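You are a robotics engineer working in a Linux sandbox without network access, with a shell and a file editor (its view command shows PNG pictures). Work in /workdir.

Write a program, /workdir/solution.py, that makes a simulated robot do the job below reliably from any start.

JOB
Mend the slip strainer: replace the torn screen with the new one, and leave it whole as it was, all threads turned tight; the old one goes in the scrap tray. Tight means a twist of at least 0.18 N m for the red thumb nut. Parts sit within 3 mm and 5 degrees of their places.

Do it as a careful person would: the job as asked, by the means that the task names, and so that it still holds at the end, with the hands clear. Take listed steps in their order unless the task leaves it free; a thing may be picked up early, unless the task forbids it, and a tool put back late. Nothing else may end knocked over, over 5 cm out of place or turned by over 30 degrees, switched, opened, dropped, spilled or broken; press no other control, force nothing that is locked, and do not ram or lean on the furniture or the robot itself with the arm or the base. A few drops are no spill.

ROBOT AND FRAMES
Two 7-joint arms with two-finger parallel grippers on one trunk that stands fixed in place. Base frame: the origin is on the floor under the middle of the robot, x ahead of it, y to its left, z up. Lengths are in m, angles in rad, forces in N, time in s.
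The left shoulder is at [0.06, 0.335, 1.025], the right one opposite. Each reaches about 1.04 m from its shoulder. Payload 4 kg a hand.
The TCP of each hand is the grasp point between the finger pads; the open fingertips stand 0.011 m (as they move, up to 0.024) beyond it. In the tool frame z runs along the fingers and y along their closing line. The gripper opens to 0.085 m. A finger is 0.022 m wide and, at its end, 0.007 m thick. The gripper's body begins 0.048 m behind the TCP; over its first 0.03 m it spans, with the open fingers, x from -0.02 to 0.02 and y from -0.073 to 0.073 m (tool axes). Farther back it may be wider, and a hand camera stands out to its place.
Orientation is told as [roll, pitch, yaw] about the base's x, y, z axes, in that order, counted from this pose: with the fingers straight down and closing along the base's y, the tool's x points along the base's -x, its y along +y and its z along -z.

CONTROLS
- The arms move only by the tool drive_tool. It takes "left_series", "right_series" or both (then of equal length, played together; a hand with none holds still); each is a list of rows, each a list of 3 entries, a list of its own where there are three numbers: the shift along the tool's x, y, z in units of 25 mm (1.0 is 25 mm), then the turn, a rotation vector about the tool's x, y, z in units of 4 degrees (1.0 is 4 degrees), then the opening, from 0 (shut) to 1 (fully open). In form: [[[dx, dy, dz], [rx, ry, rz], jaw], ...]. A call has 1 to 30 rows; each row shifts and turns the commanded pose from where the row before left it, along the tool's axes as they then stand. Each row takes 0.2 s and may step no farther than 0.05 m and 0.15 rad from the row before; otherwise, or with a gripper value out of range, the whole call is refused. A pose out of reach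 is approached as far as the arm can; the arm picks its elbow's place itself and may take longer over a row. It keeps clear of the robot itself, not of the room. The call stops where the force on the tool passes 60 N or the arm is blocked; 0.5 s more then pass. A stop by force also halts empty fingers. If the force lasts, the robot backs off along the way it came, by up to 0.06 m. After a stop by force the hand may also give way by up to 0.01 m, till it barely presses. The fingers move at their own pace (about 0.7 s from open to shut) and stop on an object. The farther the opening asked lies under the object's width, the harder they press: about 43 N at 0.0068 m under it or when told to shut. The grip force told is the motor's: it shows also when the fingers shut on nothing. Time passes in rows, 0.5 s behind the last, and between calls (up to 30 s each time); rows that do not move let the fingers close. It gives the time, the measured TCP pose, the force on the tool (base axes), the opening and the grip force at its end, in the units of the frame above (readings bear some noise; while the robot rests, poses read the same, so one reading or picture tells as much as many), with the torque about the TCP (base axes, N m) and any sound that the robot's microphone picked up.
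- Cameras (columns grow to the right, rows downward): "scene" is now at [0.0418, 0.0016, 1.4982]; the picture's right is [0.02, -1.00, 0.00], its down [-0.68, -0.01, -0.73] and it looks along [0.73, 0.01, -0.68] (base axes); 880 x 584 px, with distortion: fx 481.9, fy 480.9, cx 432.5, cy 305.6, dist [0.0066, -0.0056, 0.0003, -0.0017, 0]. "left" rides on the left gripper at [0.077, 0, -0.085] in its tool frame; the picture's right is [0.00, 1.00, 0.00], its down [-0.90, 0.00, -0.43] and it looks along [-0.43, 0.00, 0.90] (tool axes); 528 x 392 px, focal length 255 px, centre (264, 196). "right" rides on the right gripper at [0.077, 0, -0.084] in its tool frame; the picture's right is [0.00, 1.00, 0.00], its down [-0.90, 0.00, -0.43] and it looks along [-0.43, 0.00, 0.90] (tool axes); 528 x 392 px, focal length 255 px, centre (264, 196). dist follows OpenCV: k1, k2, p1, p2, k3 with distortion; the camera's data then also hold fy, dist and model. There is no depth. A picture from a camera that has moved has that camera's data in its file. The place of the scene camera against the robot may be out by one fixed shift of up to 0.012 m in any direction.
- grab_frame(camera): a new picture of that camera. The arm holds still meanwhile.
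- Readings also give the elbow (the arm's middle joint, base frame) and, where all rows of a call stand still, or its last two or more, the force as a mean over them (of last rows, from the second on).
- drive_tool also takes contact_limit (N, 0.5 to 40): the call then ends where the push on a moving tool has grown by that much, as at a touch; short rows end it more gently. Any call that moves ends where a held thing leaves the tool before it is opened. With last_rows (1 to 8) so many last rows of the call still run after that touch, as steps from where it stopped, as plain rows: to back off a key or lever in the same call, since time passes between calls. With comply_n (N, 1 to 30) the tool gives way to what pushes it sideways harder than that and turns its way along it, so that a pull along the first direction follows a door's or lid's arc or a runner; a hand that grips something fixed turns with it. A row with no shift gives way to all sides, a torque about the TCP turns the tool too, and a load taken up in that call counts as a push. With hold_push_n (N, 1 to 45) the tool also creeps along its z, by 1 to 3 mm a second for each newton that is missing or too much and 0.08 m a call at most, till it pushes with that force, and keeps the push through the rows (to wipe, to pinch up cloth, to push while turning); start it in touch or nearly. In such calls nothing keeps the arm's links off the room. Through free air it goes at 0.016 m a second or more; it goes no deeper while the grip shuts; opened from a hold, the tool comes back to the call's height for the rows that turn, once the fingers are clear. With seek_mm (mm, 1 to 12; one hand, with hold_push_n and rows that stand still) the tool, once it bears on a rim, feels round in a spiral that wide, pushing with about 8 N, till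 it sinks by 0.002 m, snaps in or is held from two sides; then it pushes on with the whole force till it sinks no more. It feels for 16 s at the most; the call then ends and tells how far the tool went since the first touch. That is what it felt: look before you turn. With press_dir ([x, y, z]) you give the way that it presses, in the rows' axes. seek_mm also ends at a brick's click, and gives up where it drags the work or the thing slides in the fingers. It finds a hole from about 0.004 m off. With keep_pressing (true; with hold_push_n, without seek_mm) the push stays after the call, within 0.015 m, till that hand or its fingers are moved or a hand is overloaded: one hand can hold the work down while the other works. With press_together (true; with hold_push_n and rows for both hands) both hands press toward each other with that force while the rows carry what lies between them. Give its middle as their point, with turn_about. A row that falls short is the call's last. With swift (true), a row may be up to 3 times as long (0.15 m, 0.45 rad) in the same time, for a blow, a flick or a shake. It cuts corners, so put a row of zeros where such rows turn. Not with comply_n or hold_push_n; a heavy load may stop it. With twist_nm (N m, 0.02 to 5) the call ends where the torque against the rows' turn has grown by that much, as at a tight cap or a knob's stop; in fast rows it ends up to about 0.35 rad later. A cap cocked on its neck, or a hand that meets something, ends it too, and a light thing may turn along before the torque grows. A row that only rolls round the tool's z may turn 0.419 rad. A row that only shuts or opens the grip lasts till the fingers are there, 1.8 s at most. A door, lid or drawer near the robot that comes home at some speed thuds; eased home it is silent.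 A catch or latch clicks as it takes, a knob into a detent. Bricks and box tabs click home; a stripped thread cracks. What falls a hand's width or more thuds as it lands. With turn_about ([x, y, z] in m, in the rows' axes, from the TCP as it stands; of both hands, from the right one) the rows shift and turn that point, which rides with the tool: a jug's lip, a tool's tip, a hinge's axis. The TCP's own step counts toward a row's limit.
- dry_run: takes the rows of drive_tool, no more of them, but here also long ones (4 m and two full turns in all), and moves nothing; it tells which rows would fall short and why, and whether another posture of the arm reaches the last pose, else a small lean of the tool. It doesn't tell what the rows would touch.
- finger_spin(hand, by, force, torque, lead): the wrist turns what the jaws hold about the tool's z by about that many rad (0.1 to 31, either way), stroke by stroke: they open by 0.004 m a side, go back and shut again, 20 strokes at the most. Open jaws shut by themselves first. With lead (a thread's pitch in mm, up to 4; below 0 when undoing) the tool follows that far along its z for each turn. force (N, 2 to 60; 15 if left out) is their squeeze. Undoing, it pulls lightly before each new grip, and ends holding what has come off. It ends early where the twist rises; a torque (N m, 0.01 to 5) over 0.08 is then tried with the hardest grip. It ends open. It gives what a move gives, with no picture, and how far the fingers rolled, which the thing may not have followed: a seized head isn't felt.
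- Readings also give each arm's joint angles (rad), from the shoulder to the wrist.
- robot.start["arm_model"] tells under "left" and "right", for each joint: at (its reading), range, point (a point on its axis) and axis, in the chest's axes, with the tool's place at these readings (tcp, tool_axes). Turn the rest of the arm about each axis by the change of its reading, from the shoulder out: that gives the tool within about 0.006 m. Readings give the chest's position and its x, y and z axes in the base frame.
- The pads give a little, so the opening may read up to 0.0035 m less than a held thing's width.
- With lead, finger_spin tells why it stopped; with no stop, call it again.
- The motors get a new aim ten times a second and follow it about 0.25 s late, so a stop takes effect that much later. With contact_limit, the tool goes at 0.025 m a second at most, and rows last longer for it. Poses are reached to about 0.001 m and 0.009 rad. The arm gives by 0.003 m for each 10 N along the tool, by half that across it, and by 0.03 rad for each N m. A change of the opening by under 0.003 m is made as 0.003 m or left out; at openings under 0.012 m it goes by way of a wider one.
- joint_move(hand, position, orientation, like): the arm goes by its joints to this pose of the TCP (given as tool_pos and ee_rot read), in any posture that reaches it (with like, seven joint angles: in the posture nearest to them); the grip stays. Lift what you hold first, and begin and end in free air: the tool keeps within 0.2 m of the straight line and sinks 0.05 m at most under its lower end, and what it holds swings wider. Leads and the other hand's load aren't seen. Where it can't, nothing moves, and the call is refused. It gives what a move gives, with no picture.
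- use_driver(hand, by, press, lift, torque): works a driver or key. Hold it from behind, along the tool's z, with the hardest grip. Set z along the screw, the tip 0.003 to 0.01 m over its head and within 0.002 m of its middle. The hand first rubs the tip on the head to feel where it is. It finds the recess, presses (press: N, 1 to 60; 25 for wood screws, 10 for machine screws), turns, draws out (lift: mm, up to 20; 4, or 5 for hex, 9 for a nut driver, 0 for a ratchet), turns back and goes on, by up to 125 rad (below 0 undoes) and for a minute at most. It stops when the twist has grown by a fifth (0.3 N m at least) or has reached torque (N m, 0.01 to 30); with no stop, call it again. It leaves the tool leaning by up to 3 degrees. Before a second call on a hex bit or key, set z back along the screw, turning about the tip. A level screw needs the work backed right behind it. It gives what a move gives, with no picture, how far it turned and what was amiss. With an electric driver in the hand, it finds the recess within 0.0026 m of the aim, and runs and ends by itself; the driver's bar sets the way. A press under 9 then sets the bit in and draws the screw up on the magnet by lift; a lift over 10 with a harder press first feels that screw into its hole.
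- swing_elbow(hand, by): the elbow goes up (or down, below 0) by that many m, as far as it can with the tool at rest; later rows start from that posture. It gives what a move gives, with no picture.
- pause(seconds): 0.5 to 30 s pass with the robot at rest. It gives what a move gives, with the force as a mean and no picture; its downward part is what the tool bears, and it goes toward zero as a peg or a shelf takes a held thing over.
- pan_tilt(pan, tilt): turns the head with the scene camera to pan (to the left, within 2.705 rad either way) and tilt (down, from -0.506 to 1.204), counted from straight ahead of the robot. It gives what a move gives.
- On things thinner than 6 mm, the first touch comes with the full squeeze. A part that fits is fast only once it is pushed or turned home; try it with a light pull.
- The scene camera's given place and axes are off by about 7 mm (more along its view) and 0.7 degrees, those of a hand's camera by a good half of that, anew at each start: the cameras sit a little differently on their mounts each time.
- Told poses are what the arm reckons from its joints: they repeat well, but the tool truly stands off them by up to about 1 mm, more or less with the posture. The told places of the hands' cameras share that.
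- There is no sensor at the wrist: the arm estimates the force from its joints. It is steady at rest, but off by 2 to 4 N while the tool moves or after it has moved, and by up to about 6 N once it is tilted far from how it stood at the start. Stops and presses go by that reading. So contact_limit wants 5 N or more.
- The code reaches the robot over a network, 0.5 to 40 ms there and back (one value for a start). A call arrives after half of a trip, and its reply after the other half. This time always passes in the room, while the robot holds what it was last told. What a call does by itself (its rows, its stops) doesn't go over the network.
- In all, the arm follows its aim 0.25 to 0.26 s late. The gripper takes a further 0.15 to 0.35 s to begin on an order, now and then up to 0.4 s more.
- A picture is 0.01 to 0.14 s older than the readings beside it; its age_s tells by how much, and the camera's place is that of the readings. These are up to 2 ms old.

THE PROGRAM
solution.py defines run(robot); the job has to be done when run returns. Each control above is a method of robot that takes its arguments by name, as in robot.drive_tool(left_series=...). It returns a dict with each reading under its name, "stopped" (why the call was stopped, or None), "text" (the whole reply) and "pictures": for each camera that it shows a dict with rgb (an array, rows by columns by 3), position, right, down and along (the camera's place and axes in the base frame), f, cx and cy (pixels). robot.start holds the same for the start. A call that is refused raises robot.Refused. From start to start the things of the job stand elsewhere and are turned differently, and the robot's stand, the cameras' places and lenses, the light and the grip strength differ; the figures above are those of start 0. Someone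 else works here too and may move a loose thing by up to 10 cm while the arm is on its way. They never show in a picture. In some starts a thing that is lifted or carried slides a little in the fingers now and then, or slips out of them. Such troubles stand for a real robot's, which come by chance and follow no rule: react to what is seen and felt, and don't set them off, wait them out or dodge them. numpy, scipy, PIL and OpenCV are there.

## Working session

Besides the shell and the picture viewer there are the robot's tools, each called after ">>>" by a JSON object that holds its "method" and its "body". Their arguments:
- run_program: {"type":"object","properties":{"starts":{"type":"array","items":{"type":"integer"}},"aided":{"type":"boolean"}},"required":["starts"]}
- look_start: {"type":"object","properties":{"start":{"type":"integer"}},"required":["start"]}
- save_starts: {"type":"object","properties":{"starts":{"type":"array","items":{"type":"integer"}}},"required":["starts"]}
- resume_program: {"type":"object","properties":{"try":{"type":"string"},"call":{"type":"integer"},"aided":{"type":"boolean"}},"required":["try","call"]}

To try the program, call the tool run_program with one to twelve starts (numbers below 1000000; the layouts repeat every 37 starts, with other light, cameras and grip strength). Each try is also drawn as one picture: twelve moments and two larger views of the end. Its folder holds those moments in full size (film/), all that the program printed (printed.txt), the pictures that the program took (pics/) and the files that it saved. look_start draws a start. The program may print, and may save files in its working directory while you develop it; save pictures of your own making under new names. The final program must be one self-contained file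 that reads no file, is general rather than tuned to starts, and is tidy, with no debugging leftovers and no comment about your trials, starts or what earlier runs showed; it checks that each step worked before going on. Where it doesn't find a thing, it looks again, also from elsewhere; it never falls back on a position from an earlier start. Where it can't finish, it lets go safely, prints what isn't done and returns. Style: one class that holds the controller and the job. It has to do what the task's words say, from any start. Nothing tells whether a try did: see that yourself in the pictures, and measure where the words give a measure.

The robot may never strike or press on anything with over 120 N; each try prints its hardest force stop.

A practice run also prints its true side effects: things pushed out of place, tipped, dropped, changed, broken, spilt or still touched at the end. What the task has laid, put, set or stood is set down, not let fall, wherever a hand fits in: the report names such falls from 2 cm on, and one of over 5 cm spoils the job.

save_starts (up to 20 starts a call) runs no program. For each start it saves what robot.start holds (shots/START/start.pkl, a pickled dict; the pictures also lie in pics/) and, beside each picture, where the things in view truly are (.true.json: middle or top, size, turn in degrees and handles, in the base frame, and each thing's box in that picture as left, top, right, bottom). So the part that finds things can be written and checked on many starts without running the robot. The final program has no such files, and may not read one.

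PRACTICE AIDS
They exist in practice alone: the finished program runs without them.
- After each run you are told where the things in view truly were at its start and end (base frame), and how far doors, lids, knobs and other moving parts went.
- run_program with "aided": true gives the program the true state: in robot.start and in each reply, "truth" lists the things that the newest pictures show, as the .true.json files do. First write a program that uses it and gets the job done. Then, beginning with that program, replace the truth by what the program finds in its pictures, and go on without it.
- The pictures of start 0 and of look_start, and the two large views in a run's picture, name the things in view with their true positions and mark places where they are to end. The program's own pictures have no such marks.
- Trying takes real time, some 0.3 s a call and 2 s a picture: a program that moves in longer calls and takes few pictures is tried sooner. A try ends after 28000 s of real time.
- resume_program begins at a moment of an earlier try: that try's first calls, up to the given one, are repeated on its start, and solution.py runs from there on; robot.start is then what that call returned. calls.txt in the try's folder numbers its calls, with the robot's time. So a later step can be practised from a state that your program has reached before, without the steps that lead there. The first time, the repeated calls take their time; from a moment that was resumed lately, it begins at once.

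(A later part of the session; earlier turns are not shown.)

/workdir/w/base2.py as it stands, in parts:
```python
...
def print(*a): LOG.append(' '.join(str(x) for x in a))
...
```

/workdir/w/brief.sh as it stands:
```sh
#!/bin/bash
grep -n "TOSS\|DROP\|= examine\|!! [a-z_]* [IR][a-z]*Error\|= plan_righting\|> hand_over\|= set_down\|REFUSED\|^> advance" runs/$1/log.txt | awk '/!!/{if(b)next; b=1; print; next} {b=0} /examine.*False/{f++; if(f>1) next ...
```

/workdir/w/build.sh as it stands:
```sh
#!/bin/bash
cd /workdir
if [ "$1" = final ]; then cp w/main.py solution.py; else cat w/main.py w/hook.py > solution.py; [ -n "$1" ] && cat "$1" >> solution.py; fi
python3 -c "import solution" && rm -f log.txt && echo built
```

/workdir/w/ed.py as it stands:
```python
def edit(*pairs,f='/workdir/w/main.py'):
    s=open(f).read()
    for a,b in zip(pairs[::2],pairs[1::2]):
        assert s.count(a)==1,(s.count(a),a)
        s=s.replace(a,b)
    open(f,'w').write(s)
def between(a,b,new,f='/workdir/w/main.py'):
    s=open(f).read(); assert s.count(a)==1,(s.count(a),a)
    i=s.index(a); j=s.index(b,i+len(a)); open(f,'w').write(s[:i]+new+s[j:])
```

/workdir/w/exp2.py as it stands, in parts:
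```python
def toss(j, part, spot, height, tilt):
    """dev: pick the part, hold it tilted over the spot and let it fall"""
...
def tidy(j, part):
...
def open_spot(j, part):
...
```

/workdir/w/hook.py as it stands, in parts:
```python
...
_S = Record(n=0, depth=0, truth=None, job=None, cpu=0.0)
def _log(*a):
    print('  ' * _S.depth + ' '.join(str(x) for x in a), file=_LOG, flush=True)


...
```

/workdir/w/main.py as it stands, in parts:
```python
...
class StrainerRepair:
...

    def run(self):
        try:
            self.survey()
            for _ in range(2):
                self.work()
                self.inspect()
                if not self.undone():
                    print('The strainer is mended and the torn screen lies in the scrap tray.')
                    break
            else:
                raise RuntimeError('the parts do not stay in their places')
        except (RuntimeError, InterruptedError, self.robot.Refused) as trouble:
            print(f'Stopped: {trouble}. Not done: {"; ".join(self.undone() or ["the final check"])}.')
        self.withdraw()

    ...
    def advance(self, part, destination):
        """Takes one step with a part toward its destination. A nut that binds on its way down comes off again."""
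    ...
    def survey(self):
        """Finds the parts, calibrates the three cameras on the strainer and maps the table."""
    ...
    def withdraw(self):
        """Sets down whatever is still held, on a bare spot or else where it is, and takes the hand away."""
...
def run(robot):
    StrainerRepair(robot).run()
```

```bash
cd /workdir; grep -n "False" runs/034_start111[06]/log.txt; n=$(grep -n "hold_push_n" runs/034_start1116/log.txt | head -1 | cut -d: -f1); sed -n "$((n-42)),$((n+22))p" runs/034_start1116/log.txt | sed 's/  */ /g' | cut -c1-190
```

```text
runs/034_start1110/log.txt:204:    = set_down False (0.4s)
runs/034_start1116/log.txt:539:    = close_in False (0.7s)
 #280 drive_ l8 t 864 [0.6303 0.1933 1.0114] [ 0.02 -0.41 -2.45] F [-4. 2. -3.] w 0.0281 j7 -0.85 
 #281 look left (pic 74)
 . fit second thumb nut n1 seen 0.65 agr 0.99 
 . fit second thumb nut n5 seen 0.66 agr 0.99 
 = watch_load [0.6243 0.1887 0.9926 y42 l0.4] ERR [0.3, 1.7, -0.4] yaw 1.6 tilt 1 hold [ 0.0005 -0.0007 0.0203] (0.2s)
 #282 drive_ l5 t 866 [0.6161 0.1281 1.0113] [ 0.02 -0.41 -2.45] F [-4. 1. -2.] w 0.0281 j7 -0.93 
 #283 look left (pic 75)
 . fit second thumb nut n1 seen 0.65 agr 0.99 
 . fit second thumb nut n5 seen 0.65 agr 0.99 
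 = watch_load [0.6101 0.1236 0.9925 y41 l0.2] ERR [1.1, 1.6, 0.5] yaw 1.0 tilt 0 hold [ 0.0005 -0.0008 0.0202] (0.2s)
 #284 drive_ l8 t 868 [0.6156 0.1287 0.9274] [ 0.02 -0.41 -2.45] F [-2. 1. -2.] w 0.0281 j7 -0.85 
 #285 look left (pic 76)
 . fit second thumb nut n1 seen 0.66 agr 0.99 
 . fit second thumb nut n5 seen 0.66 agr 0.99 
 = watch_load [0.6100 0.1244 0.9084 y41 l0.5] ERR [1.0, 2.4, 0.4] yaw 1.3 tilt 1 hold [ 0.0011 -0.0007 0.0202] (0.2s)
 . fit strainer stand n4 seen 0.64 agr 0.82 
 = track_stand True [0.6034 0.0386 0.7400 y88 l0.0] ERR [-1.6, 0.6, -0.0] yaw -0.2 tilt 0 (1.1s)
 #286 drive_ l3 t 870 [0.6112 0.1282 0.9274] [ 0.03 -0.41 -2.43] F [-2. 2. -3.] w 0.0276 j7 -0.85 
 #287 drive_ l3 {'contact_limit': 8} t 872 [0.612 0.1278 0.9141] [ 0.02 -0.41 -2.42] F [-2. 2. -1.] w 0.0276 j7 -0.85 
 #288 drive_ l3 t 873 [0.6129 0.1281 0.9155] [ 0.04 -0.4 -2.43] F [-1. 1. -1.] w 0.0276 j7 -0.84 
 #289 drive_ l3 t 874 [0.612 0.1282 0.9154] [ 0.04 -0.4 -2.43] F [-1. 0. -1.] w 0.0276 j7 -0.84 
 #290 look left (pic 77)
 . fit second thumb nut n1 seen 0.61 agr 0.99 
 . fit second thumb nut n5 seen 0.61 agr 0.99 
 = watch_load [0.6070 0.1238 0.8971 y43 l0.1] ERR [1.0, 2.8, 1.1] yaw 2.0 tilt 1 hold [ 0.0011 -0.0007 0.0194] (0.2s)
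 . fit strainer stand n4 seen 0.66 agr 0.83 
 = track_stand True [0.6036 0.0385 0.7400 y88 l0.0] ERR [-1.4, 0.5, -0.0] yaw -0.0 tilt 0 (1.1s)
 #291 drive_ l3 t 876 [0.611 0.1278 0.9152] [ 0.03 -0.41 -2.43] F [-2. 0. -1.] w 0.0276 j7 -0.84 
 #292 drive_ l3 t 878 [0.612 0.1279 0.9143] [ 0.04 -0.4 -2.43] F [-2. 0. -1.] w 0.0276 j7 -0.84 
 #293 look left (pic 78)
 . fit second thumb nut n1 seen 0.64 agr 0.99 
 . fit second thumb nut n5 seen 0.62 agr 0.99 
 = watch_load [0.6075 0.1239 0.8958 y42 l0.3] ERR [1.5, 2.9, 0.8] yaw 1.4 tilt 1 hold [ 0.0018 -0.0006 0.0193] (0.2s)
 . fit strainer stand n4 seen 0.66 agr 0.83 
 = track_stand True [0.6037 0.0384 0.7400 y88 l0.0] ERR [-1.3, 0.4, -0.0] yaw 0.0 tilt 0 (1.1s)
 #294 drive_ l3 t 880 [0.6109 0.1279 0.9149] [ 0.04 -0.41 -2.42] F [-1. -1. -2.] w 0.0276 j7 -0.84 
 #295 drive_ l3 t 881 [0.6113 0.127 0.913 ] [ 0.03 -0.41 -2.41] F [-2. 0. -3.] w 0.0276 j7 -0.85 
 #296 drive_ l14 {'contact_limit': 6} t 883 [0.6114 0.127 0.909 ] [ 0.03 -0.41 -2.42] F [-2. -1. -2.] w 0.0276 j7 -0.84 stopped in row 7 (left hand): the force on the tool changed by as much
 #297 look left (pic 79)
 . fit second thumb nut n1 seen 0.64 agr 0.99 
 . fit second thumb nut n5 seen 0.65 agr 0.99 
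 = watch_load [0.6058 0.1221 0.8900 y42 l0.5] ERR [0.8, 2.1, 0.0] yaw 0.3 tilt 1 hold [ 0.0008 -0.0007 0.0204] (0.2s)
 #298 drive_ l6 {'hold_push_n': 8} t 885 [0.6115 0.127 0.9089] [ 0.04 -0.41 -2.42] F [-5. 1. 8.] w 0.0276 j7 -0.84 
 #299 look left (pic 80)
 . fit second thumb nut n1 seen 0.64 agr 0.99 
 . fit second thumb nut n5 seen 0.64 agr 0.99 
 = watch_load [0.6057 0.1218 0.8898 y42 l0.7] ERR [0.7, 1.8, -0.2] yaw 0.3 tilt 1 hold [ 0.0006 -0.0007 0.0206] (0.2s)
 #300 drive_ l6 {'hold_push_n': 8, 'seek_mm': 3} t 890 [0.6146 0.1297 0.9024] [ 0.03 -0.41 -2.42] F [-2. 0. -2.] w 0.0281 j7 -0.84 stopped in row 6 (left hand): it sank and bears again, or i
 #301 look left (pic 81)
 . fit second thumb nut n1 seen 0.66 agr 0.99 
 . fit second thumb nut n5 seen 0.66 agr 0.99 
 = watch_load [0.6087 0.1243 0.8834 y42 l0.3] ERR [0.7, 1.3, 0.4] yaw 0.3 tilt 0 hold [ 0.0002 -0.0005 0.0206] (0.2s)
 = set_down True (4.7s)
 #302 drive_ l5 t 893 [0.6147 0.1297 0.9025] [ 0.03 -0.41 -2.42] F [-2. 0. -3.] w 0.0449 j7 -0.84 
 #303 drive_ l6 t 894 [0.6144 0.1304 0.9327] [ 0.03 -0.41 -2.42] F [-3. 1. -4.] w 0.0449 j7 -0.86 
 #304 look left (pic 82)
 = track_stand True [0.6037 0.0385 0.7400 y88 l0.0] ERR [-1.3, 0.5, -0.0] yaw -0.1 tilt 0 (0.0s)
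 . fit second thumb nut n2 seen 0.99 agr 0.99 
 = track second thumb nut True [0.6081 0.1239 0.8834 y42 l0.2] ERR [0.1, 0.9, 0.4] yaw 0.3 tilt 0 (0.0s)
> advance second thumb nut seat
 > run_down second thumb nut
 > straddle second thumb nut
 #305 drive_ l14 t 898 [0.607 0.1239 0.932 ] [0. 0. 2.47] F [-2. 2. -2.] w 0.0449 j7 0.26 
 #306 look left (pic 83)
 = track_stand True [0.6048 0.0396 0.7400 y88 l0.0] ERR [-0.2, 1.6, -0.0] yaw -0.3 tilt 0 (0.0s)
```

```bash
cd /workdir; cat w/exp2.py; echo; cat w/exp7.py
```

```text
def toss(j, part, spot, height, tilt):
    """dev: pick the part, hold it tilted over the spot and let it fall"""
    j.pick(part, 'table')
    j.move(shifted(j.tool(), 0.03 * UP), pace=0.01)
    place = np.array([*spot, TABLE + 0.3])
    wind = -SIDES[j.hand] * 1.3
    goal = hand_pose(place, azimuth(j.hand, place) + np.pi + wind, tilt[0], tilt[1])
    j.travel(goal)
    low = apply(j.tool() @ j.hold, body_points(part))[:, 2].min()
    j.travel(shifted(j.tool(), (TABLE + height - low) * UP))
    part.pose = j.tool() @ j.hold
    _log('TOSS', part.name, _p(part.pose))
    j.load = None
    j.grip(0.07)


def tidy(j, part):
    for _ in range(5):
        try:
            if j.load is None:
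                j.find(part)
                if j.has_arrived(part, 'table'):
                    return
            j.advance(part, 'table')
            if j.has_arrived(part, 'table'):
                return
        except InterruptedError as e:
            print('again', e)
    raise RuntimeError('not tidied')


def open_spot(j, part):
    free = j.bare_table().astype(np.uint8)
    for o in j.parts:
        if o is not part:
            free[footprint(apply(o.pose, np.vstack(o.solids))) > 0] = 0
    room = cv2.distanceTransform(free, cv2.DIST_L2, 5) * CELL
    inside = cv2.distanceTransform(footprint(CELLS[j.bare_table()]), cv2.DIST_L2, 5) * CELL
    ok = np.min([np.linalg.norm(CELLS - shoulder(h)[:2], axis=2) for h in [j.nearer_hand(part.pose[:3, 3])]], axis=0) < 0.62
    score = (room + 0.3 * np.minimum(inside, 0.2)) * ok
    return CELLS.reshape(-1, 2)[score.argmax()]


def experiment(j):
    j.survey()
    j.advance(j.nuts[0], 'table')
    nut = j.nuts[0]
    for k in range(5):
        try:
            toss(j, nut, open_spot(j, nut), _S.rng.uniform(0.04, 0.06), (_S.rng.uniform(0.7, 1.0), 0))
        except InterruptedError as e:
            print('toss', e)
        tidy(j, nut)
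    j.withdraw()



def toss(j, part, spot, height, tilt):
    """dev: pick the part, hold it tilted over the spot and let it fall"""
    j.pick(part, 'table')
    j.move(shifted(j.tool(), 0.03 * UP), pace=0.01)
    place = np.array([*spot, TABLE + 0.3])
    wind = -SIDES[j.hand] * 1.3
    goal = hand_pose(place, azimuth(j.hand, place) + np.pi + wind, tilt[0], tilt[1])
    j.travel(goal)
    low = apply(j.tool() @ j.hold, body_points(part))[:, 2].min()
    j.travel(shifted(j.tool(), (TABLE + height - low) * UP))
    part.pose = j.tool() @ j.hold
    _log('TOSS', part.name, _p(part.pose))
    j.load = None
    j.grip(0.07)


def tidy(j, part):
    for _ in range(5):
        try:
            if j.load is None:
                j.find(part)
                if j.has_arrived(part, 'table'):
                    return
            j.advance(part, 'table')
            if j.has_arrived(part, 'table'):
                return
        except InterruptedError as e:
            print('again', e)
    raise RuntimeError('not tidied')


def open_spot(j, part):
    free = j.bare_table().astype(np.uint8)
    for o in j.parts:
        if o is not part:
            free[footprint(apply(o.pose, np.vstack(o.solids))) > 0] = 0
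    room = cv2.distanceTransform(free, cv2.DIST_L2, 5) * CELL
    inside = cv2.distanceTransform(footprint(CELLS[j.bare_table()]), cv2.DIST_L2, 5) * CELL
    ok = np.min([np.linalg.norm(CELLS - shoulder(h)[:2], axis=2) for h in [j.nearer_hand(part.pose[:3, 3])]], axis=0) < 0.62
    score = (room + 0.3 * np.minimum(inside, 0.2)) * ok
    return CELLS.reshape(-1, 2)[score.argmax()]



def lay(j, part, up):
    """dev: lay the part down in a leaning rest pose"""
    j.pick(part, 'table')
    j.move(shifted(j.tool(), 0.03 * UP), pace=0.01)
    spot, grasp = open_spot(j, part), np.linalg.inv(j.hold)
    terrain, points = j.terrain(part), gripper_points(0.06)
    options = []
    for _ in range(300):
        u = np.array(up) * [_S.rng.choice([-1, 1]), _S.rng.choice([-1, 1]), 1]
        pose = frame([*(spot + _S.rng.normal(size=2) * 0.02), 0.8], _S.rng.uniform(0, 7))
        pose[:3, :3] = pose[:3, :3] @ Rotation.align_vectors([UP], [u])[0].as_matrix()
        pose = shifted(pose, (0.002 - clearance(part, pose)) * UP)
        pts = apply(pose, body_points(part))
        if terrain[1][cell_of(pts)].max() < TABLE + 0.001 and j.bare_table()[cell_of(pts)].all() and j.strain(j.hand, pose @ grasp, 0.09, terrain, points) < 9:
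            options.append(pose)
    if not options:
        j.place(part, 'table')
        return
    j.travel(shifted(options[0] @ grasp, 0.02 * UP))
    j.lower(options[0] @ grasp, strict=False)
    part.pose = j.tool() @ j.hold
    _log('TOSS', part.name, _p(part.pose))
    j.load = None
    j.grip(0.06)
    j.move(j.tool() @ frame(-0.07 * UP), pace=0.01)


def experiment(j):
    j.survey()
    for p in j.nuts + [j.bridge]:
        try:
            j.advance(p, 'table')
        except InterruptedError as e:
            print('real', e)
            tidy(j, p)
    for k in range(4):
        try:
            toss(j, j.bridge, open_spot(j, j.bridge), _S.rng.uniform(0.02, 0.04), (_S.rng.uniform(0.75, 1.0), _S.rng.uniform(-0.7, 0.7)))
        except InterruptedError as e:
            print('toss', e)
        for s in j.bridge.sites:
            if s.swing == 1.8:
                s.cost = -8
        tidy(j, j.bridge)
        for s in j.bridge.sites:
            if s.swing == 1.8:
                s.cost = 3
    j.withdraw()
```

```bash
cd /workdir; sed -n '1,/^def experiment/p' w/exp2.py > w/exp8.py; cat >> w/exp8.py <<'EOF'
    j.survey()
    j.advance(j.nuts[0], 'table')
    nut = j.nuts[0]
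    real, skip = j.hand_over, [0]

    def hand_over(part):
        if skip[0]:
            skip[0] -= 1
            _log('TOSS-skip hand over')
        else:
            real(part)
    j.hand_over = hand_over
    for k in range(4):
        try:
            toss(j, nut, open_spot(j, nut), _S.rng.uniform(0.04, 0.06), (_S.rng.uniform(0.7, 1.0), 0))
        except InterruptedError as e:
            print('toss', e)
        skip[0] = 2 * (k % 2 == 0)
        tidy(j, nut)
    j.withdraw()
EOF
w/build.sh w/exp8.py
```

```text
built
```

>>> {"method": "run_program", "body": {"starts": [1118,1119,1120,1121,1122,1123], "aided": true}}

```text
start 1118: the program ran to its end; ended at 874 s after 343 calls; force stops 0; side effects: none; picture: runs/035_start1118/film.png
truly, at the start (base frame, m): strainer stand middle [0.663, 0.028, 0.811], turned -106.0 degrees; new screen middle [0.795, 0.236, 0.76], turned -170.0 degrees; brush bridge middle [0.663, 0.028, 0.853], turned -106.0 degrees; red thumb nut middle [0.686, 0.109, 0.876], turned -106.0 degrees; red thumb nut middle [0.639, -0.054, 0.876], turned -106.0 degrees; torn screen middle [0.663, 0.028, 0.827], turned -106.0 degrees; mend scrap top [0.65, -0.228, 0.744], turned -90.0 degrees; square rod middle [0.605, 0.324, 0.781], turned -90.0 degrees; square rod middle [0.605, 0.36, 0.781], turned -90.0 degrees; square rod middle [0.605, 0.396, 0.781], turned -90.0 degrees; rod block middle [0.605, 0.36, 0.752], turned -90.0 degrees; scrap tray middle [0.65, -0.228, 0.754], turned -90.0 degrees
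truly, at the end (base frame, m): strainer stand middle [0.663, 0.027, 0.811], turned -106.0 degrees; new screen middle [0.795, 0.236, 0.76], turned -170.0 degrees; brush bridge middle [0.663, 0.027, 0.853], turned -106.0 degrees; red thumb nut middle [0.686, 0.109, 0.876], turned -106.0 degrees; red thumb nut middle [0.53, 0.019, 0.748], turned -165.0 degrees; torn screen middle [0.663, 0.027, 0.827], turned -106.0 degrees; mend scrap top [0.65, -0.228, 0.744], turned -90.0 degrees; square rod middle [0.605, 0.396, 0.781], turned -90.0 degrees; square rod middle [0.605, 0.36, 0.781], turned -90.0 degrees; rod block middle [0.605, 0.36, 0.752], turned -90.0 degrees
again the first thumb nut is not where it was set down
calls 343 time 874 cpu 55

start 1119: the program ran to its end; ended at 1346 s after 554 calls; force stops 0; side effects: mend nut on the floor; picture: runs/035_start1119/film.png
truly, at the start (base frame, m): strainer stand middle [0.621, 0.127, 0.811], turned -87.0 degrees; new screen middle [0.794, 0.234, 0.76], turned 6.0 degrees; brush bridge middle [0.621, 0.127, 0.853], turned -87.0 degrees; red thumb nut middle [0.616, 0.212, 0.876], turned -87.0 degrees; red thumb nut middle [0.626, 0.042, 0.876], turned -87.0 degrees; torn screen middle [0.621, 0.127, 0.827], turned -87.0 degrees; mend scrap top [0.7, -0.178, 0.744], turned -90.0 degrees; scrap tray middle [0.7, -0.178, 0.754], turned -90.0 degrees
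truly, at the end (base frame, m): strainer stand middle [0.621, 0.127, 0.811], turned -87.0 degrees; new screen middle [0.794, 0.234, 0.76], turned 6.0 degrees; brush bridge middle [0.621, 0.127, 0.853], turned -87.0 degrees; red thumb nut middle [0.626, 0.042, 0.876], turned -87.0 degrees; torn screen middle [0.621, 0.127, 0.827], turned -87.0 degrees; mend scrap top [0.7, -0.178, 0.744], turned -90.0 degrees; upturned bud vase middle [0.795, 0.41, 0.799], turned -90.0 degrees; square rod middle [0.655, 0.446, 0.781], turned -90.0 degrees; square rod middle [0.655, 0.41, 0.781], turned -90.0 degrees; chuck plate middle [0.77, 0.605, 0.753], turned -90.0 degrees; bisque collar middle [0.795, 0.41, 0.755], turned -90.0 degrees; square rod middle [0.655, 0.374, 0.781], turned -90.0 degrees; rod block middle [0.655, 0.41, 0.752], turned -90.0 degrees; leaflet middle [1.025, 0.605, 0.873], turned -90.0 degrees
again the first thumb nut is not where it was set down
again the first thumb nut is not where it was
again the first thumb nut is not where it was set down
again the first thumb nut is not where it was set down
r(f'the {part.name} is nowhere to be seen')
RuntimeError: the first thumb nut is nowhere to be seen

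calls 554 time 1346 cpu 110

start 1120: the program ran to its end; ended at 1180 s after 529 calls; force stops 0; side effects: none; picture: runs/035_start1120/film.png
truly, at the start (base frame, m): strainer stand middle [0.588, 0.08, 0.811], turned -77.0 degrees; new screen middle [0.756, 0.213, 0.76], turned 90.0 degrees; brush bridge middle [0.588, 0.08, 0.853], turned -77.0 degrees; red thumb nut middle [0.569, 0.162, 0.876], turned -77.0 degrees; red thumb nut middle [0.607, -0.003, 0.876], turned -77.0 degrees; torn screen middle [0.588, 0.08, 0.827], turned -77.0 degrees; mend scrap top [0.65, -0.228, 0.744], turned -90.0 degrees; scrap tray middle [0.65, -0.228, 0.754], turned -90.0 degrees; square rod middle [0.605, 0.324, 0.781], turned -90.0 degrees; square rod middle [0.605, 0.36, 0.781], turned -90.0 degrees; square rod middle [0.605, 0.396, 0.781], turned -90.0 degrees; rod block middle [0.605, 0.36, 0.752], turned -90.0 degrees
truly, at the end (base frame, m): strainer stand middle [0.588, 0.08, 0.811], turned -77.0 degrees; new screen middle [0.763, 0.21, 0.76], turned 90.0 degrees; brush bridge middle [0.588, 0.08, 0.853], turned -77.0 degrees; red thumb nut middle [0.54, -0.099, 0.748], turned -105.0 degrees; red thumb nut middle [0.607, -0.003, 0.876], turned -77.0 degrees; torn screen middle [0.588, 0.08, 0.827], turned -77.0 degrees; mend scrap top [0.65, -0.228, 0.744], turned -90.0 degrees; square rod middle [0.605, 0.396, 0.781], turned -90.0 degrees; square rod middle [0.605, 0.36, 0.781], turned -90.0 degrees; rod block middle [0.605, 0.36, 0.752], turned -90.0 degrees
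again the left hand met something on its way down
again the first thumb nut is not where it was set down
calls 529 time 1180 cpu 82

start 1121: the program ran to its end; ended at 1058 s after 457 calls; force stops 0; side effects: none; picture: runs/035_start1121/film.png
truly, at the start (base frame, m): strainer stand middle [0.639, 0.091, 0.811], turned -100.0 degrees; new screen middle [0.827, 0.124, 0.76], turned 99.0 degrees; brush bridge middle [0.639, 0.091, 0.853], turned -100.0 degrees; red thumb nut middle [0.653, 0.175, 0.876], turned -100.0 degrees; red thumb nut middle [0.625, 0.007, 0.876], turned -100.0 degrees; torn screen middle [0.639, 0.091, 0.827], turned -100.0 degrees; mend scrap top [0.7, -0.178, 0.744], turned -90.0 degrees; square rod middle [0.655, 0.374, 0.781], turned -90.0 degrees; square rod middle [0.655, 0.41, 0.781], turned -90.0 degrees; square rod middle [0.655, 0.446, 0.781], turned -90.0 degrees; rod block middle [0.655, 0.41, 0.752], turned -90.0 degrees; scrap tray middle [0.7, -0.178, 0.754], turned -90.0 degrees; upturned bud vase middle [0.795, 0.41, 0.799], turned -90.0 degrees
truly, at the end (base frame, m): strainer stand middle [0.639, 0.091, 0.811], turned -100.0 degrees; new screen middle [0.827, 0.124, 0.76], turned 99.0 degrees; brush bridge middle [0.639, 0.091, 0.853], turned -100.0 degrees; red thumb nut middle [0.653, 0.175, 0.876], turned -100.0 degrees; red thumb nut middle [0.58, -0.058, 0.748], turned 45.0 degrees; torn screen middle [0.639, 0.091, 0.827], turned -100.0 degrees; mend scrap top [0.7, -0.178, 0.744], turned -90.0 degrees; square rod middle [0.655, 0.446, 0.781], turned -90.0 degrees; square rod middle [0.655, 0.41, 0.781], turned -90.0 degrees
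again the first thumb nut is not where it was set down
calls 457 time 1058 cpu 74

start 1122: the program ran to its end; ended at 968 s after 389 calls; force stops 0; side effects: none; picture: runs/035_start1122/film.png
truly, at the start (base frame, m): strainer stand middle [0.652, 0.014, 0.811], turned -76.0 degrees; new screen middle [0.827, 0.037, 0.76], turned -12.0 degrees; brush bridge middle [0.652, 0.014, 0.853], turned -76.0 degrees; red thumb nut middle [0.632, 0.097, 0.876], turned -76.0 degrees; red thumb nut middle [0.672, -0.068, 0.876], turned -76.0 degrees; torn screen middle [0.652, 0.014, 0.827], turned -76.0 degrees; mend scrap top [0.7, -0.228, 0.744], turned -90.0 degrees; square rod middle [0.655, 0.324, 0.781], turned -90.0 degrees
truly, at the end (base frame, m): strainer stand middle [0.652, 0.015, 0.811], turned -76.0 degrees; new screen middle [0.828, 0.036, 0.76], turned -13.0 degrees; brush bridge middle [0.652, 0.015, 0.853], turned -76.0 degrees; red thumb nut middle [0.727, 0.045, 0.748], turned -23.0 degrees; red thumb nut middle [0.672, -0.068, 0.876], turned -76.0 degrees; torn screen middle [0.652, 0.015, 0.827], turned -76.0 degrees; mend scrap top [0.7, -0.228, 0.744], turned -90.0 degrees; square rod middle [0.655, 0.396, 0.781], turned -90.0 degrees
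again the first thumb nut is not where it was set down
toss the left hand met something on its way down
calls 389 time 968 cpu 65

start 1123: the program ran to its end; ended at 606 s after 202 calls; force stops 0; side effects: none; picture: runs/035_start1123/film.png
truly, at the start (base frame, m): strainer stand middle [0.628, 0.108, 0.811], turned -89.0 degrees; new screen middle [0.796, 0.06, 0.76], turned -178.0 degrees; brush bridge middle [0.628, 0.108, 0.853], turned -89.0 degrees; red thumb nut middle [0.626, 0.193, 0.876], turned -89.0 degrees; red thumb nut middle [0.629, 0.023, 0.876], turned -89.0 degrees; torn screen middle [0.628, 0.108, 0.827], turned -89.0 degrees; mend scrap top [0.622, -0.18, 0.744], turned -46.0 degrees; square rod middle [0.605, 0.274, 0.781], turned -90.0 degrees; square rod middle [0.605, 0.31, 0.781], turned -90.0 degrees; square rod middle [0.605, 0.346, 0.781], turned -90.0 degrees; rod block middle [0.605, 0.31, 0.752], turned -90.0 degrees; upturned bud vase middle [0.745, 0.31, 0.799], turned -90.0 degrees; scrap tray middle [0.622, -0.18, 0.754], turned -46.0 degrees; bisque collar middle [0.745, 0.31, 0.755], turned -90.0 degrees
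truly, at the end (base frame, m): strainer stand middle [0.628, 0.108, 0.811], turned -89.0 degrees; new screen middle [0.796, 0.06, 0.76], turned -178.0 degrees; brush bridge middle [0.628, 0.108, 0.853], turned -89.0 degrees; red thumb nut middle [0.644, 0.202, 0.76], turned 125.0 degrees; red thumb nut middle [0.629, 0.023, 0.876], turned -89.0 degrees; torn screen middle [0.628, 0.108, 0.827], turned -89.0 degrees; mend scrap top [0.622, -0.18, 0.744], turned -46.0 degrees; square rod middle [0.605, 0.274, 0.781], turned -90.0 degrees; upturned bud vase middle [0.745, 0.31, 0.799], turned -90.0 degrees; square rod middle [0.605, 0.31, 0.781], turned -90.0 degrees; square rod middle [0.605, 0.346, 0.781], turned -90.0 degrees; rod block middle [0.605, 0.31, 0.752], turned -90.0 degrees; bisque collar middle [0.745, 0.31, 0.755], turned -90.0 degrees; chuck plate middle [0.72, 0.505, 0.753], turned -90.0 degrees
again the first thumb nut is not where it was
again the first thumb nut is not where it was
again the first thumb nut is not where it was
again the left hand met something on its way down
again the left hand met something on its way down
ile "solution.py", line 1773, in tidy
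    raise RuntimeError('not tidied')
RuntimeError: not tidied

calls 202 time 606 cpu 44
```

```bash
cd /workdir; for s in 1118 1119 1120 1123 1122; do echo == $s; w/brief.sh 035_start$s 150; done
```

```text
== 1118
48:> advance first nut table
124: = set_down True 
170:TOSS first nut [0.5598 0.1889 0.8246 y28 l22.8]
190: = examine first nut True [0.5152 0.2374 0.7480 y45 l0.0] ERR [0.2, -0.6, 0.0] yaw 18.8 tilt 0 
205: = examine first nut True [0.5154 0.2383 0.7480 y27 l0.0] ERR [0.4, 0.3, 0.0] yaw 1.3 tilt 0 
245:TOSS first nut [0.6560 0.2142 0.8083 y5 l40.8]
261: = examine first nut True [0.6585 0.1902 0.7546 y15 l79.5] ERR [0.5, 0.2, 0.6] yaw 14.1 tilt 90 
278: = examine first nut True [0.6587 0.1905 0.7546 y11 l89.7] ERR [0.7, 0.5, 0.6] yaw 10.4 tilt 90 
279:> advance first nut table
285: = plan_righting right lean 1.27 
345: = set_down True 
351: !! place  the first nut is not where it was set down
368: = examine first nut True [0.5361 0.0571 0.7480 y1 l0.0] ERR [0.1, 0.1, 0.0] yaw -5.3 tilt 0 
385: = examine first nut True [0.5356 0.0573 0.7480 y7 l0.0] ERR [-0.4, 0.3, 0.0] yaw 1.1 tilt 0 
426:TOSS first nut [0.5685 0.2031 0.8672 y72 l34.5]
448: = examine first nut True [0.5802 0.2853 0.7480 y93 l0.0] ERR [-0.8, -0.7, 0.0] yaw -16.8 tilt 0 
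466: = examine first nut True [0.5809 0.2862 0.7480 y106 l0.0] ERR [-0.1, 0.2, 0.0] yaw -4.3 tilt 0 
504:TOSS first nut [0.6576 0.2108 0.8337 y-40 l57.5]
520: = examine first nut True [0.6651 0.1526 0.7480 y0 l180.0] ERR [0.1, -0.4, 0.0] yaw -6.0 tilt 180 
535: = examine first nut True [0.6651 0.1526 0.7480 y135 l180.0] ERR [0.1, -0.4, 0.0] yaw -6.0 tilt 180 
536:> advance first nut table
542: = plan_righting left lean 2.74 
573: > hand_over first nut
638: = set_down True 
== 1119
51:> advance first nut table
138: = set_down True 
181:TOSS first nut [0.6792 0.2800 0.8434 y102 l52.9]
197: = examine first nut True [0.5766 0.2682 0.7480 y-90 l180.0] ERR [1.6, 1.2, 0.0] yaw -4.0 tilt 180 
213: = examine first nut True [0.5759 0.2680 0.7480 y90 l180.0] ERR [0.9, 1.0, 0.0] yaw -4.0 tilt 180 
214:> advance first nut table
220: = plan_righting left lean 2.74 
253: TOSS-skip hand over
258: TOSS-skip hand over
287: = set_down True 
293: !! place  the first nut is not where it was set down
309: = examine first nut True [0.5869 0.3083 0.7549 y-56 l85.5] ERR [0.9, 2.3, 0.9] yaw 6.1 tilt 90 
326: = examine first nut True [0.5866 0.3079 0.7549 y-58 l90.7] ERR [0.6, 1.9, 0.9] yaw 3.7 tilt 90 
327:> advance first nut table
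333: = plan_righting left lean 2.38 
345: !! close_in  the first nut is not where it was
362: = examine first nut False [0.5874 0.3072 0.7548 y-58 l90.4] ERR [-87.6, 13.2, 0.8] yaw 13.7 tilt 90 
375: = examine first nut True [0.6772 0.2941 0.7544 y-43 l75.0] ERR [2.2, 0.1, 0.4] yaw -16.1 tilt 90 
392: = examine first nut True [0.6762 0.2957 0.7549 y-23 l91.0] ERR [1.2, 1.7, 0.9] yaw 4.0 tilt 90 
393:> advance first nut table
399: = plan_righting left lean 1.29 
461: = set_down True 
467: !! place  the first nut is not where it was set down
483: = examine first nut True [0.5757 0.3800 0.7480 y-3 l0.0] ERR [0.7, 2.0, 0.0] yaw 8.1 tilt 0 
498: = examine first nut True [0.5755 0.3797 0.7480 y-11 l0.0] ERR [0.5, 1.7, 0.0] yaw -0.3 tilt 0 
535:TOSS first nut [0.6786 0.2780 0.8480 y-123 l39.5]
551: = examine first nut True [0.6701 0.3046 0.7480 y0 l180.0] ERR [1.1, 1.6, 0.0] yaw -14.0 tilt 180 
568: = examine first nut True [0.6702 0.3043 0.7480 y0 l180.0] ERR [1.2, 1.3, 0.0] yaw -14.0 tilt 180 
569:> advance first nut table
575: = plan_righting left lean 3.14 
608: > hand_over first nut
677: = set_down True 
722:TOSS first nut [0.6016 -0.0509 0.8640 y26 l40.5]
738: = examine first nut False [0.6016 -0.0509 0.8640 y26 l40.5] ERR [-24.4, -92.9, -12.0] yaw -21.8 tilt 0 
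768: = examine first nut True [0.5821 -0.0409 0.7543 y23 l89.8] ERR [0.1, -0.9, 0.3] yaw -11.4 tilt 90 
785: = examine first nut True [0.5822 -0.0404 0.7546 y43 l89.9] ERR [0.2, -0.4, 0.6] yaw 8.5 tilt 90 
786:> advance first nut table
792: = plan_righting left lean 1.27 
853: = set_down True 
859: !! place  the first nut is not where it was set down
875: = examine first nut True [0.5748 -0.0443 0.7480 y1 l0.0] ERR [1.8, 1.7, 0.0] yaw -6.6 tilt 0 
893: = examine first nut True [0.5747 -0.0443 0.7480 y9 l0.0] ERR [1.7, 1.7, 0.0] yaw 1.2 tilt 0 
931:TOSS first nut [0.5999 -0.0547 0.8895 y-21 l53.5]
947: = examine first nut False [0.5999 -0.0547 0.8895 y-21 l53.5] ERR [-26.1, -96.7, 13.5] yaw 21.3 tilt 0 
1098: !! find RuntimeError the first nut is nowhere to be seen
== 1120
49:> advance first nut table
132: = set_down True 
176:TOSS first nut [0.6561 0.2457 0.9916 y8 l52.4]
197: = examine first nut True [0.7649 0.1795 0.7567 y141 l170.5] ERR [-1.1, -0.5, 2.7] yaw -5.8 tilt 171 
214: = examine first nut True [0.7658 0.1792 0.7550 y23 l168.4] ERR [-0.2, -0.8, 1.0] yaw 10.5 tilt 171 
215:> advance first nut table
221: = plan_righting left lean 3.08 
238: !! close_in  the left hand met something on its way down
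255: = examine first nut True [0.7652 0.1782 0.7570 y53 l166.2] ERR [-0.8, -0.8, 3.0] yaw -3.6 tilt 171 
272: = examine first nut True [0.7655 0.1789 0.7548 y41 l168.6] ERR [-0.5, -0.1, 0.8] yaw -15.6 tilt 171 
273:> advance first nut table
279: = plan_righting left lean 3.04 
313: TOSS-skip hand over
318: TOSS-skip hand over
354: = set_down True 
360: !! place  the first nut is not where it was set down
376: = examine first nut True [0.7738 0.0728 0.7480 y0 l180.0] ERR [-1.2, -1.2, 0.0] yaw -2.0 tilt 180 
394: = examine first nut True [0.7740 0.0730 0.7480 y0 l180.0] ERR [-1.0, -1.0, 0.0] yaw -2.0 tilt 180 
395:> advance first nut table
401: = plan_righting left lean 2.59 
434: > hand_over first nut
504: = set_down True 
552:TOSS first nut [0.6569 0.2448 0.9883 y-126 l49.4]
573: = examine first nut True [0.6684 0.2151 0.7480 y-135 l0.0] ERR [-0.6, -0.9, 0.0] yaw 1.9 tilt 0 
591: = examine first nut True [0.6681 0.2146 0.7480 y-136 l0.0] ERR [-0.9, -1.4, 0.0] yaw 0.6 tilt 0 
628:TOSS first nut [0.6576 0.2452 0.9901 y143 l50.9]
649: = examine first nut False [0.6576 0.2452 0.9901 y143 l50.9] ERR [-10.4, 29.2, 236.1] yaw -12.0 tilt 90 
666: = examine first nut True [0.6661 0.2177 0.7563 y108 l105.1] ERR [-1.9, 1.7, 2.3] yaw -1.9 tilt 90 
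684: = examine first nut True [0.6672 0.2158 0.7546 y103 l89.8] ERR [-0.8, -0.2, 0.6] yaw -7.5 tilt 90 
685:> advance first nut table
691: = plan_righting left lean 1.17 
742: = set_down False 
765: = set_down True 
786: = examine first nut True [0.7196 0.0849 0.7480 y64 l0.0] ERR [-0.4, -1.1, 0.0] yaw -6.1 tilt 0 
802: = examine first nut True [0.7200 0.0847 0.7480 y68 l0.0] ERR [0.0, -1.3, 0.0] yaw -2.1 tilt 0 
842:TOSS first nut [0.6565 0.2469 0.9780 y10 l41.9]
863: = examine first nut True [0.6869 0.0802 0.7545 y45 l78.1] ERR [-2.1, 0.2, 0.5] yaw 12.9 tilt 90 
880: = examine first nut True [0.6893 0.0800 0.7547 y24 l89.9] ERR [0.3, 0.0, 0.7] yaw -7.6 tilt 90 
881:> advance first nut table
887: = plan_righting left lean 1.57 
918: > hand_over first nut
992: = set_down True 
== 1123
49:> advance first nut table
135: = set_down True 
176:TOSS first nut [0.6793 0.3464 1.0076 y-28 l46.5]
195: = examine first nut True [0.6456 0.2021 0.7608 y-47 l35.8] ERR [1.6, 0.1, 0.8] yaw 8.2 tilt 39 
211: = examine first nut True [0.6446 0.2014 0.7603 y-66 l38.6] ERR [0.6, -0.6, 0.3] yaw -10.9 tilt 39 
212:> advance first nut table
222: !! close_in  the first nut is not where it was
239: = examine first nut True [0.6471 0.2018 0.7560 y-76 l0.0] ERR [3.1, -0.2, -4.0] yaw -20.9 tilt 39 
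255: = examine first nut True [0.6446 0.2016 0.7602 y-96 l37.3] ERR [0.6, -0.4, 0.2] yaw 4.4 tilt 39 
256:> advance first nut table
267: !! close_in  the first nut is not where it was
285: = examine first nut True [0.6464 0.2015 0.7560 y-76 l0.0] ERR [2.4, -0.5, -4.0] yaw -21.3 tilt 39 
301: = examine first nut True [0.6445 0.2017 0.7605 y-94 l38.5] ERR [0.5, -0.3, 0.5] yaw 6.4 tilt 39 
302:> advance first nut table
308: = plan_righting left lean 0.37 
316: !! close_in  the first nut is not where it was
334: = examine first nut True [0.6470 0.2023 0.7560 y-74 l0.0] ERR [3.0, 0.3, -4.0] yaw -19.4 tilt 39 
350: = examine first nut True [0.6446 0.2017 0.7600 y-95 l37.8] ERR [0.6, -0.3, 0.0] yaw 5.2 tilt 39 
351:> advance first nut table
357: = plan_righting left lean 0.23 
366: !! close_in  the left hand met something on its way down
384: = examine first nut True [0.6468 0.2019 0.7560 y-74 l0.0] ERR [2.8, -0.1, -4.0] yaw -19.0 tilt 38 
400: = examine first nut True [0.6445 0.2017 0.7603 y-91 l39.4] ERR [0.5, -0.3, 0.3] yaw 9.4 tilt 38 
401:> advance first nut table
407: = plan_righting left lean 0.67 
416: !! close_in  the left hand met something on its way down
== 1122
48:> advance first nut table
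126: = set_down True 
169:TOSS first nut [0.6655 0.2007 0.8165 y138 l44.7]
185: = examine first nut True [0.6764 0.1248 0.7566 y37 l178.0] ERR [0.4, -0.2, 0.6] yaw 21.3 tilt 180 
200: = examine first nut True [0.6766 0.1248 0.7560 y0 l180.0] ERR [0.6, -0.2, 0.0] yaw -16.0 tilt 180 
201:> advance first nut table
207: = plan_righting left lean 2.74 
239: TOSS-skip hand over
244: TOSS-skip hand over
279: = set_down True 
285: !! place  the first nut is not where it was set down
302: = examine first nut True [0.6271 0.1760 0.7543 y-56 l89.1] ERR [0.1, -1.0, 0.3] yaw 16.9 tilt 90 
319: = examine first nut True [0.6272 0.1764 0.7548 y-70 l90.2] ERR [0.2, -0.6, 0.8] yaw 3.0 tilt 90 
320:> advance first nut table
326: = plan_righting left lean 2.37 
359: > hand_over first nut
437: = set_down True 
483:TOSS first nut [0.6664 0.1999 0.8182 y-176 l28.8]
499: = examine first nut True [0.6681 0.1476 0.7480 y0 l180.0] ERR [1.1, -0.4, 0.0] yaw 17.0 tilt 180 
516: = examine first nut True [0.6680 0.1476 0.7480 y0 l180.0] ERR [1.0, -0.4, 0.0] yaw 17.0 tilt 180 
517:> advance first nut table
523: = plan_righting left lean 2.84 
553: > hand_over first nut
619: = set_down True 
684:TOSS first nut [0.6662 0.2016 0.8324 y139 l51.6]
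701: = examine first nut True [0.7282 0.0458 0.7480 y153 l0.0] ERR [1.2, 0.8, 0.0] yaw -4.1 tilt 0 
718: = examine first nut True [0.7278 0.0450 0.7480 y159 l0.0] ERR [0.8, 0.0, 0.0] yaw 2.4 tilt 0 
724: = plan_righting left lean 0.30 
734: !! close_in  the left hand met something on its way down
750: = examine first nut True [0.7277 0.0447 0.7480 y163 l0.0] ERR [0.7, -0.3, 0.0] yaw 6.1 tilt 0 
767: = examine first nut True [0.7279 0.0450 0.7480 y159 l0.0] ERR [0.9, -0.0, 0.0] yaw 1.9 tilt 0 
```

```bash
cd /workdir/w; python3 - <<'EOF'
from ed import *
edit('''    def run(self):
        try:''','''    def run(self):
        """Does the job and checks it. Whatever ends it early, the load is set down and the hands go clear."""
        try:''',
'''        except (RuntimeError, InterruptedError, self.robot.Refused) as trouble:
            print(f'Stopped:''','''        except Exception as trouble:
            print(f'Stopped:''')
EOF
cp main.py main_v11.py; cd ..; w/build.sh final; cmp solution.py w/main.py && echo clean; awk 'length>120' solution.py; grep -n -i "truth\|open(\|pickle\|debug\|trial\|\btry [0-9]\|start [0-9]\|earlier run\|print(" solution.py; python3 -m pyflakes solution.py 2>&1 | head; grep -c "^class " solution.py; python3 - <<'EOF'
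import ast,re
src=open('/workdir/solution.py').read(); t=ast.parse(src)
names=[n.name for n in ast.walk(t) if isinstance(n,ast.FunctionDef)]+[x.id for n in t.body if isinstance(n,ast.Assign) for tt in n.targets for x in ast.walk(tt) if isinstance(x,ast.Name)]
print('unused:',[n for n in names if len(re.findall(r'\b'+n+r'\b',src))<2])
EOF
```

```text
built
clean
671:def footprint(corners):
714:                    print('The strainer is mended and the torn screen lies in the scrap tray.')
719:            print(f'Stopped: {trouble}. Not done: {"; ".join(self.undone() or ["the final check"])}.')
742:                print(f'Trying again: {trouble}.')
800:            self.ceiling[widened(footprint(apply(part.pose, np.vstack(part.solids))), 0.015) > 0] = 0
821:                print(f'While withdrawing: {trouble}.')
1092:        inside = cv2.distanceTransform(footprint(CELLS[free > 0]), cv2.DIST_L2, 5) * CELL
1094:            free[widened(footprint(apply(pose, np.vstack(other.solids))), 0.005) > 0] = 0
1101:        pitfalls = widened(self.strangers(), 0.02 + size / 2) | footprint(apply(self.stand.pose, circle(0.06, 0)))
1103:            pitfalls |= footprint(apply(self.tray.pose, self.tray.solids[0]))
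1214:        strange = cv2.erode(footprint(CELLS[bare]), np.ones((5, 5), np.uint8)) & (self.ceiling > 0) & ~bare
1225:                    heights = np.maximum(heights, footprint(corners) * np.float32(corners[:, 2].max()))
python3.13: No module named pyflakes
1
unused: ['__init__']
```

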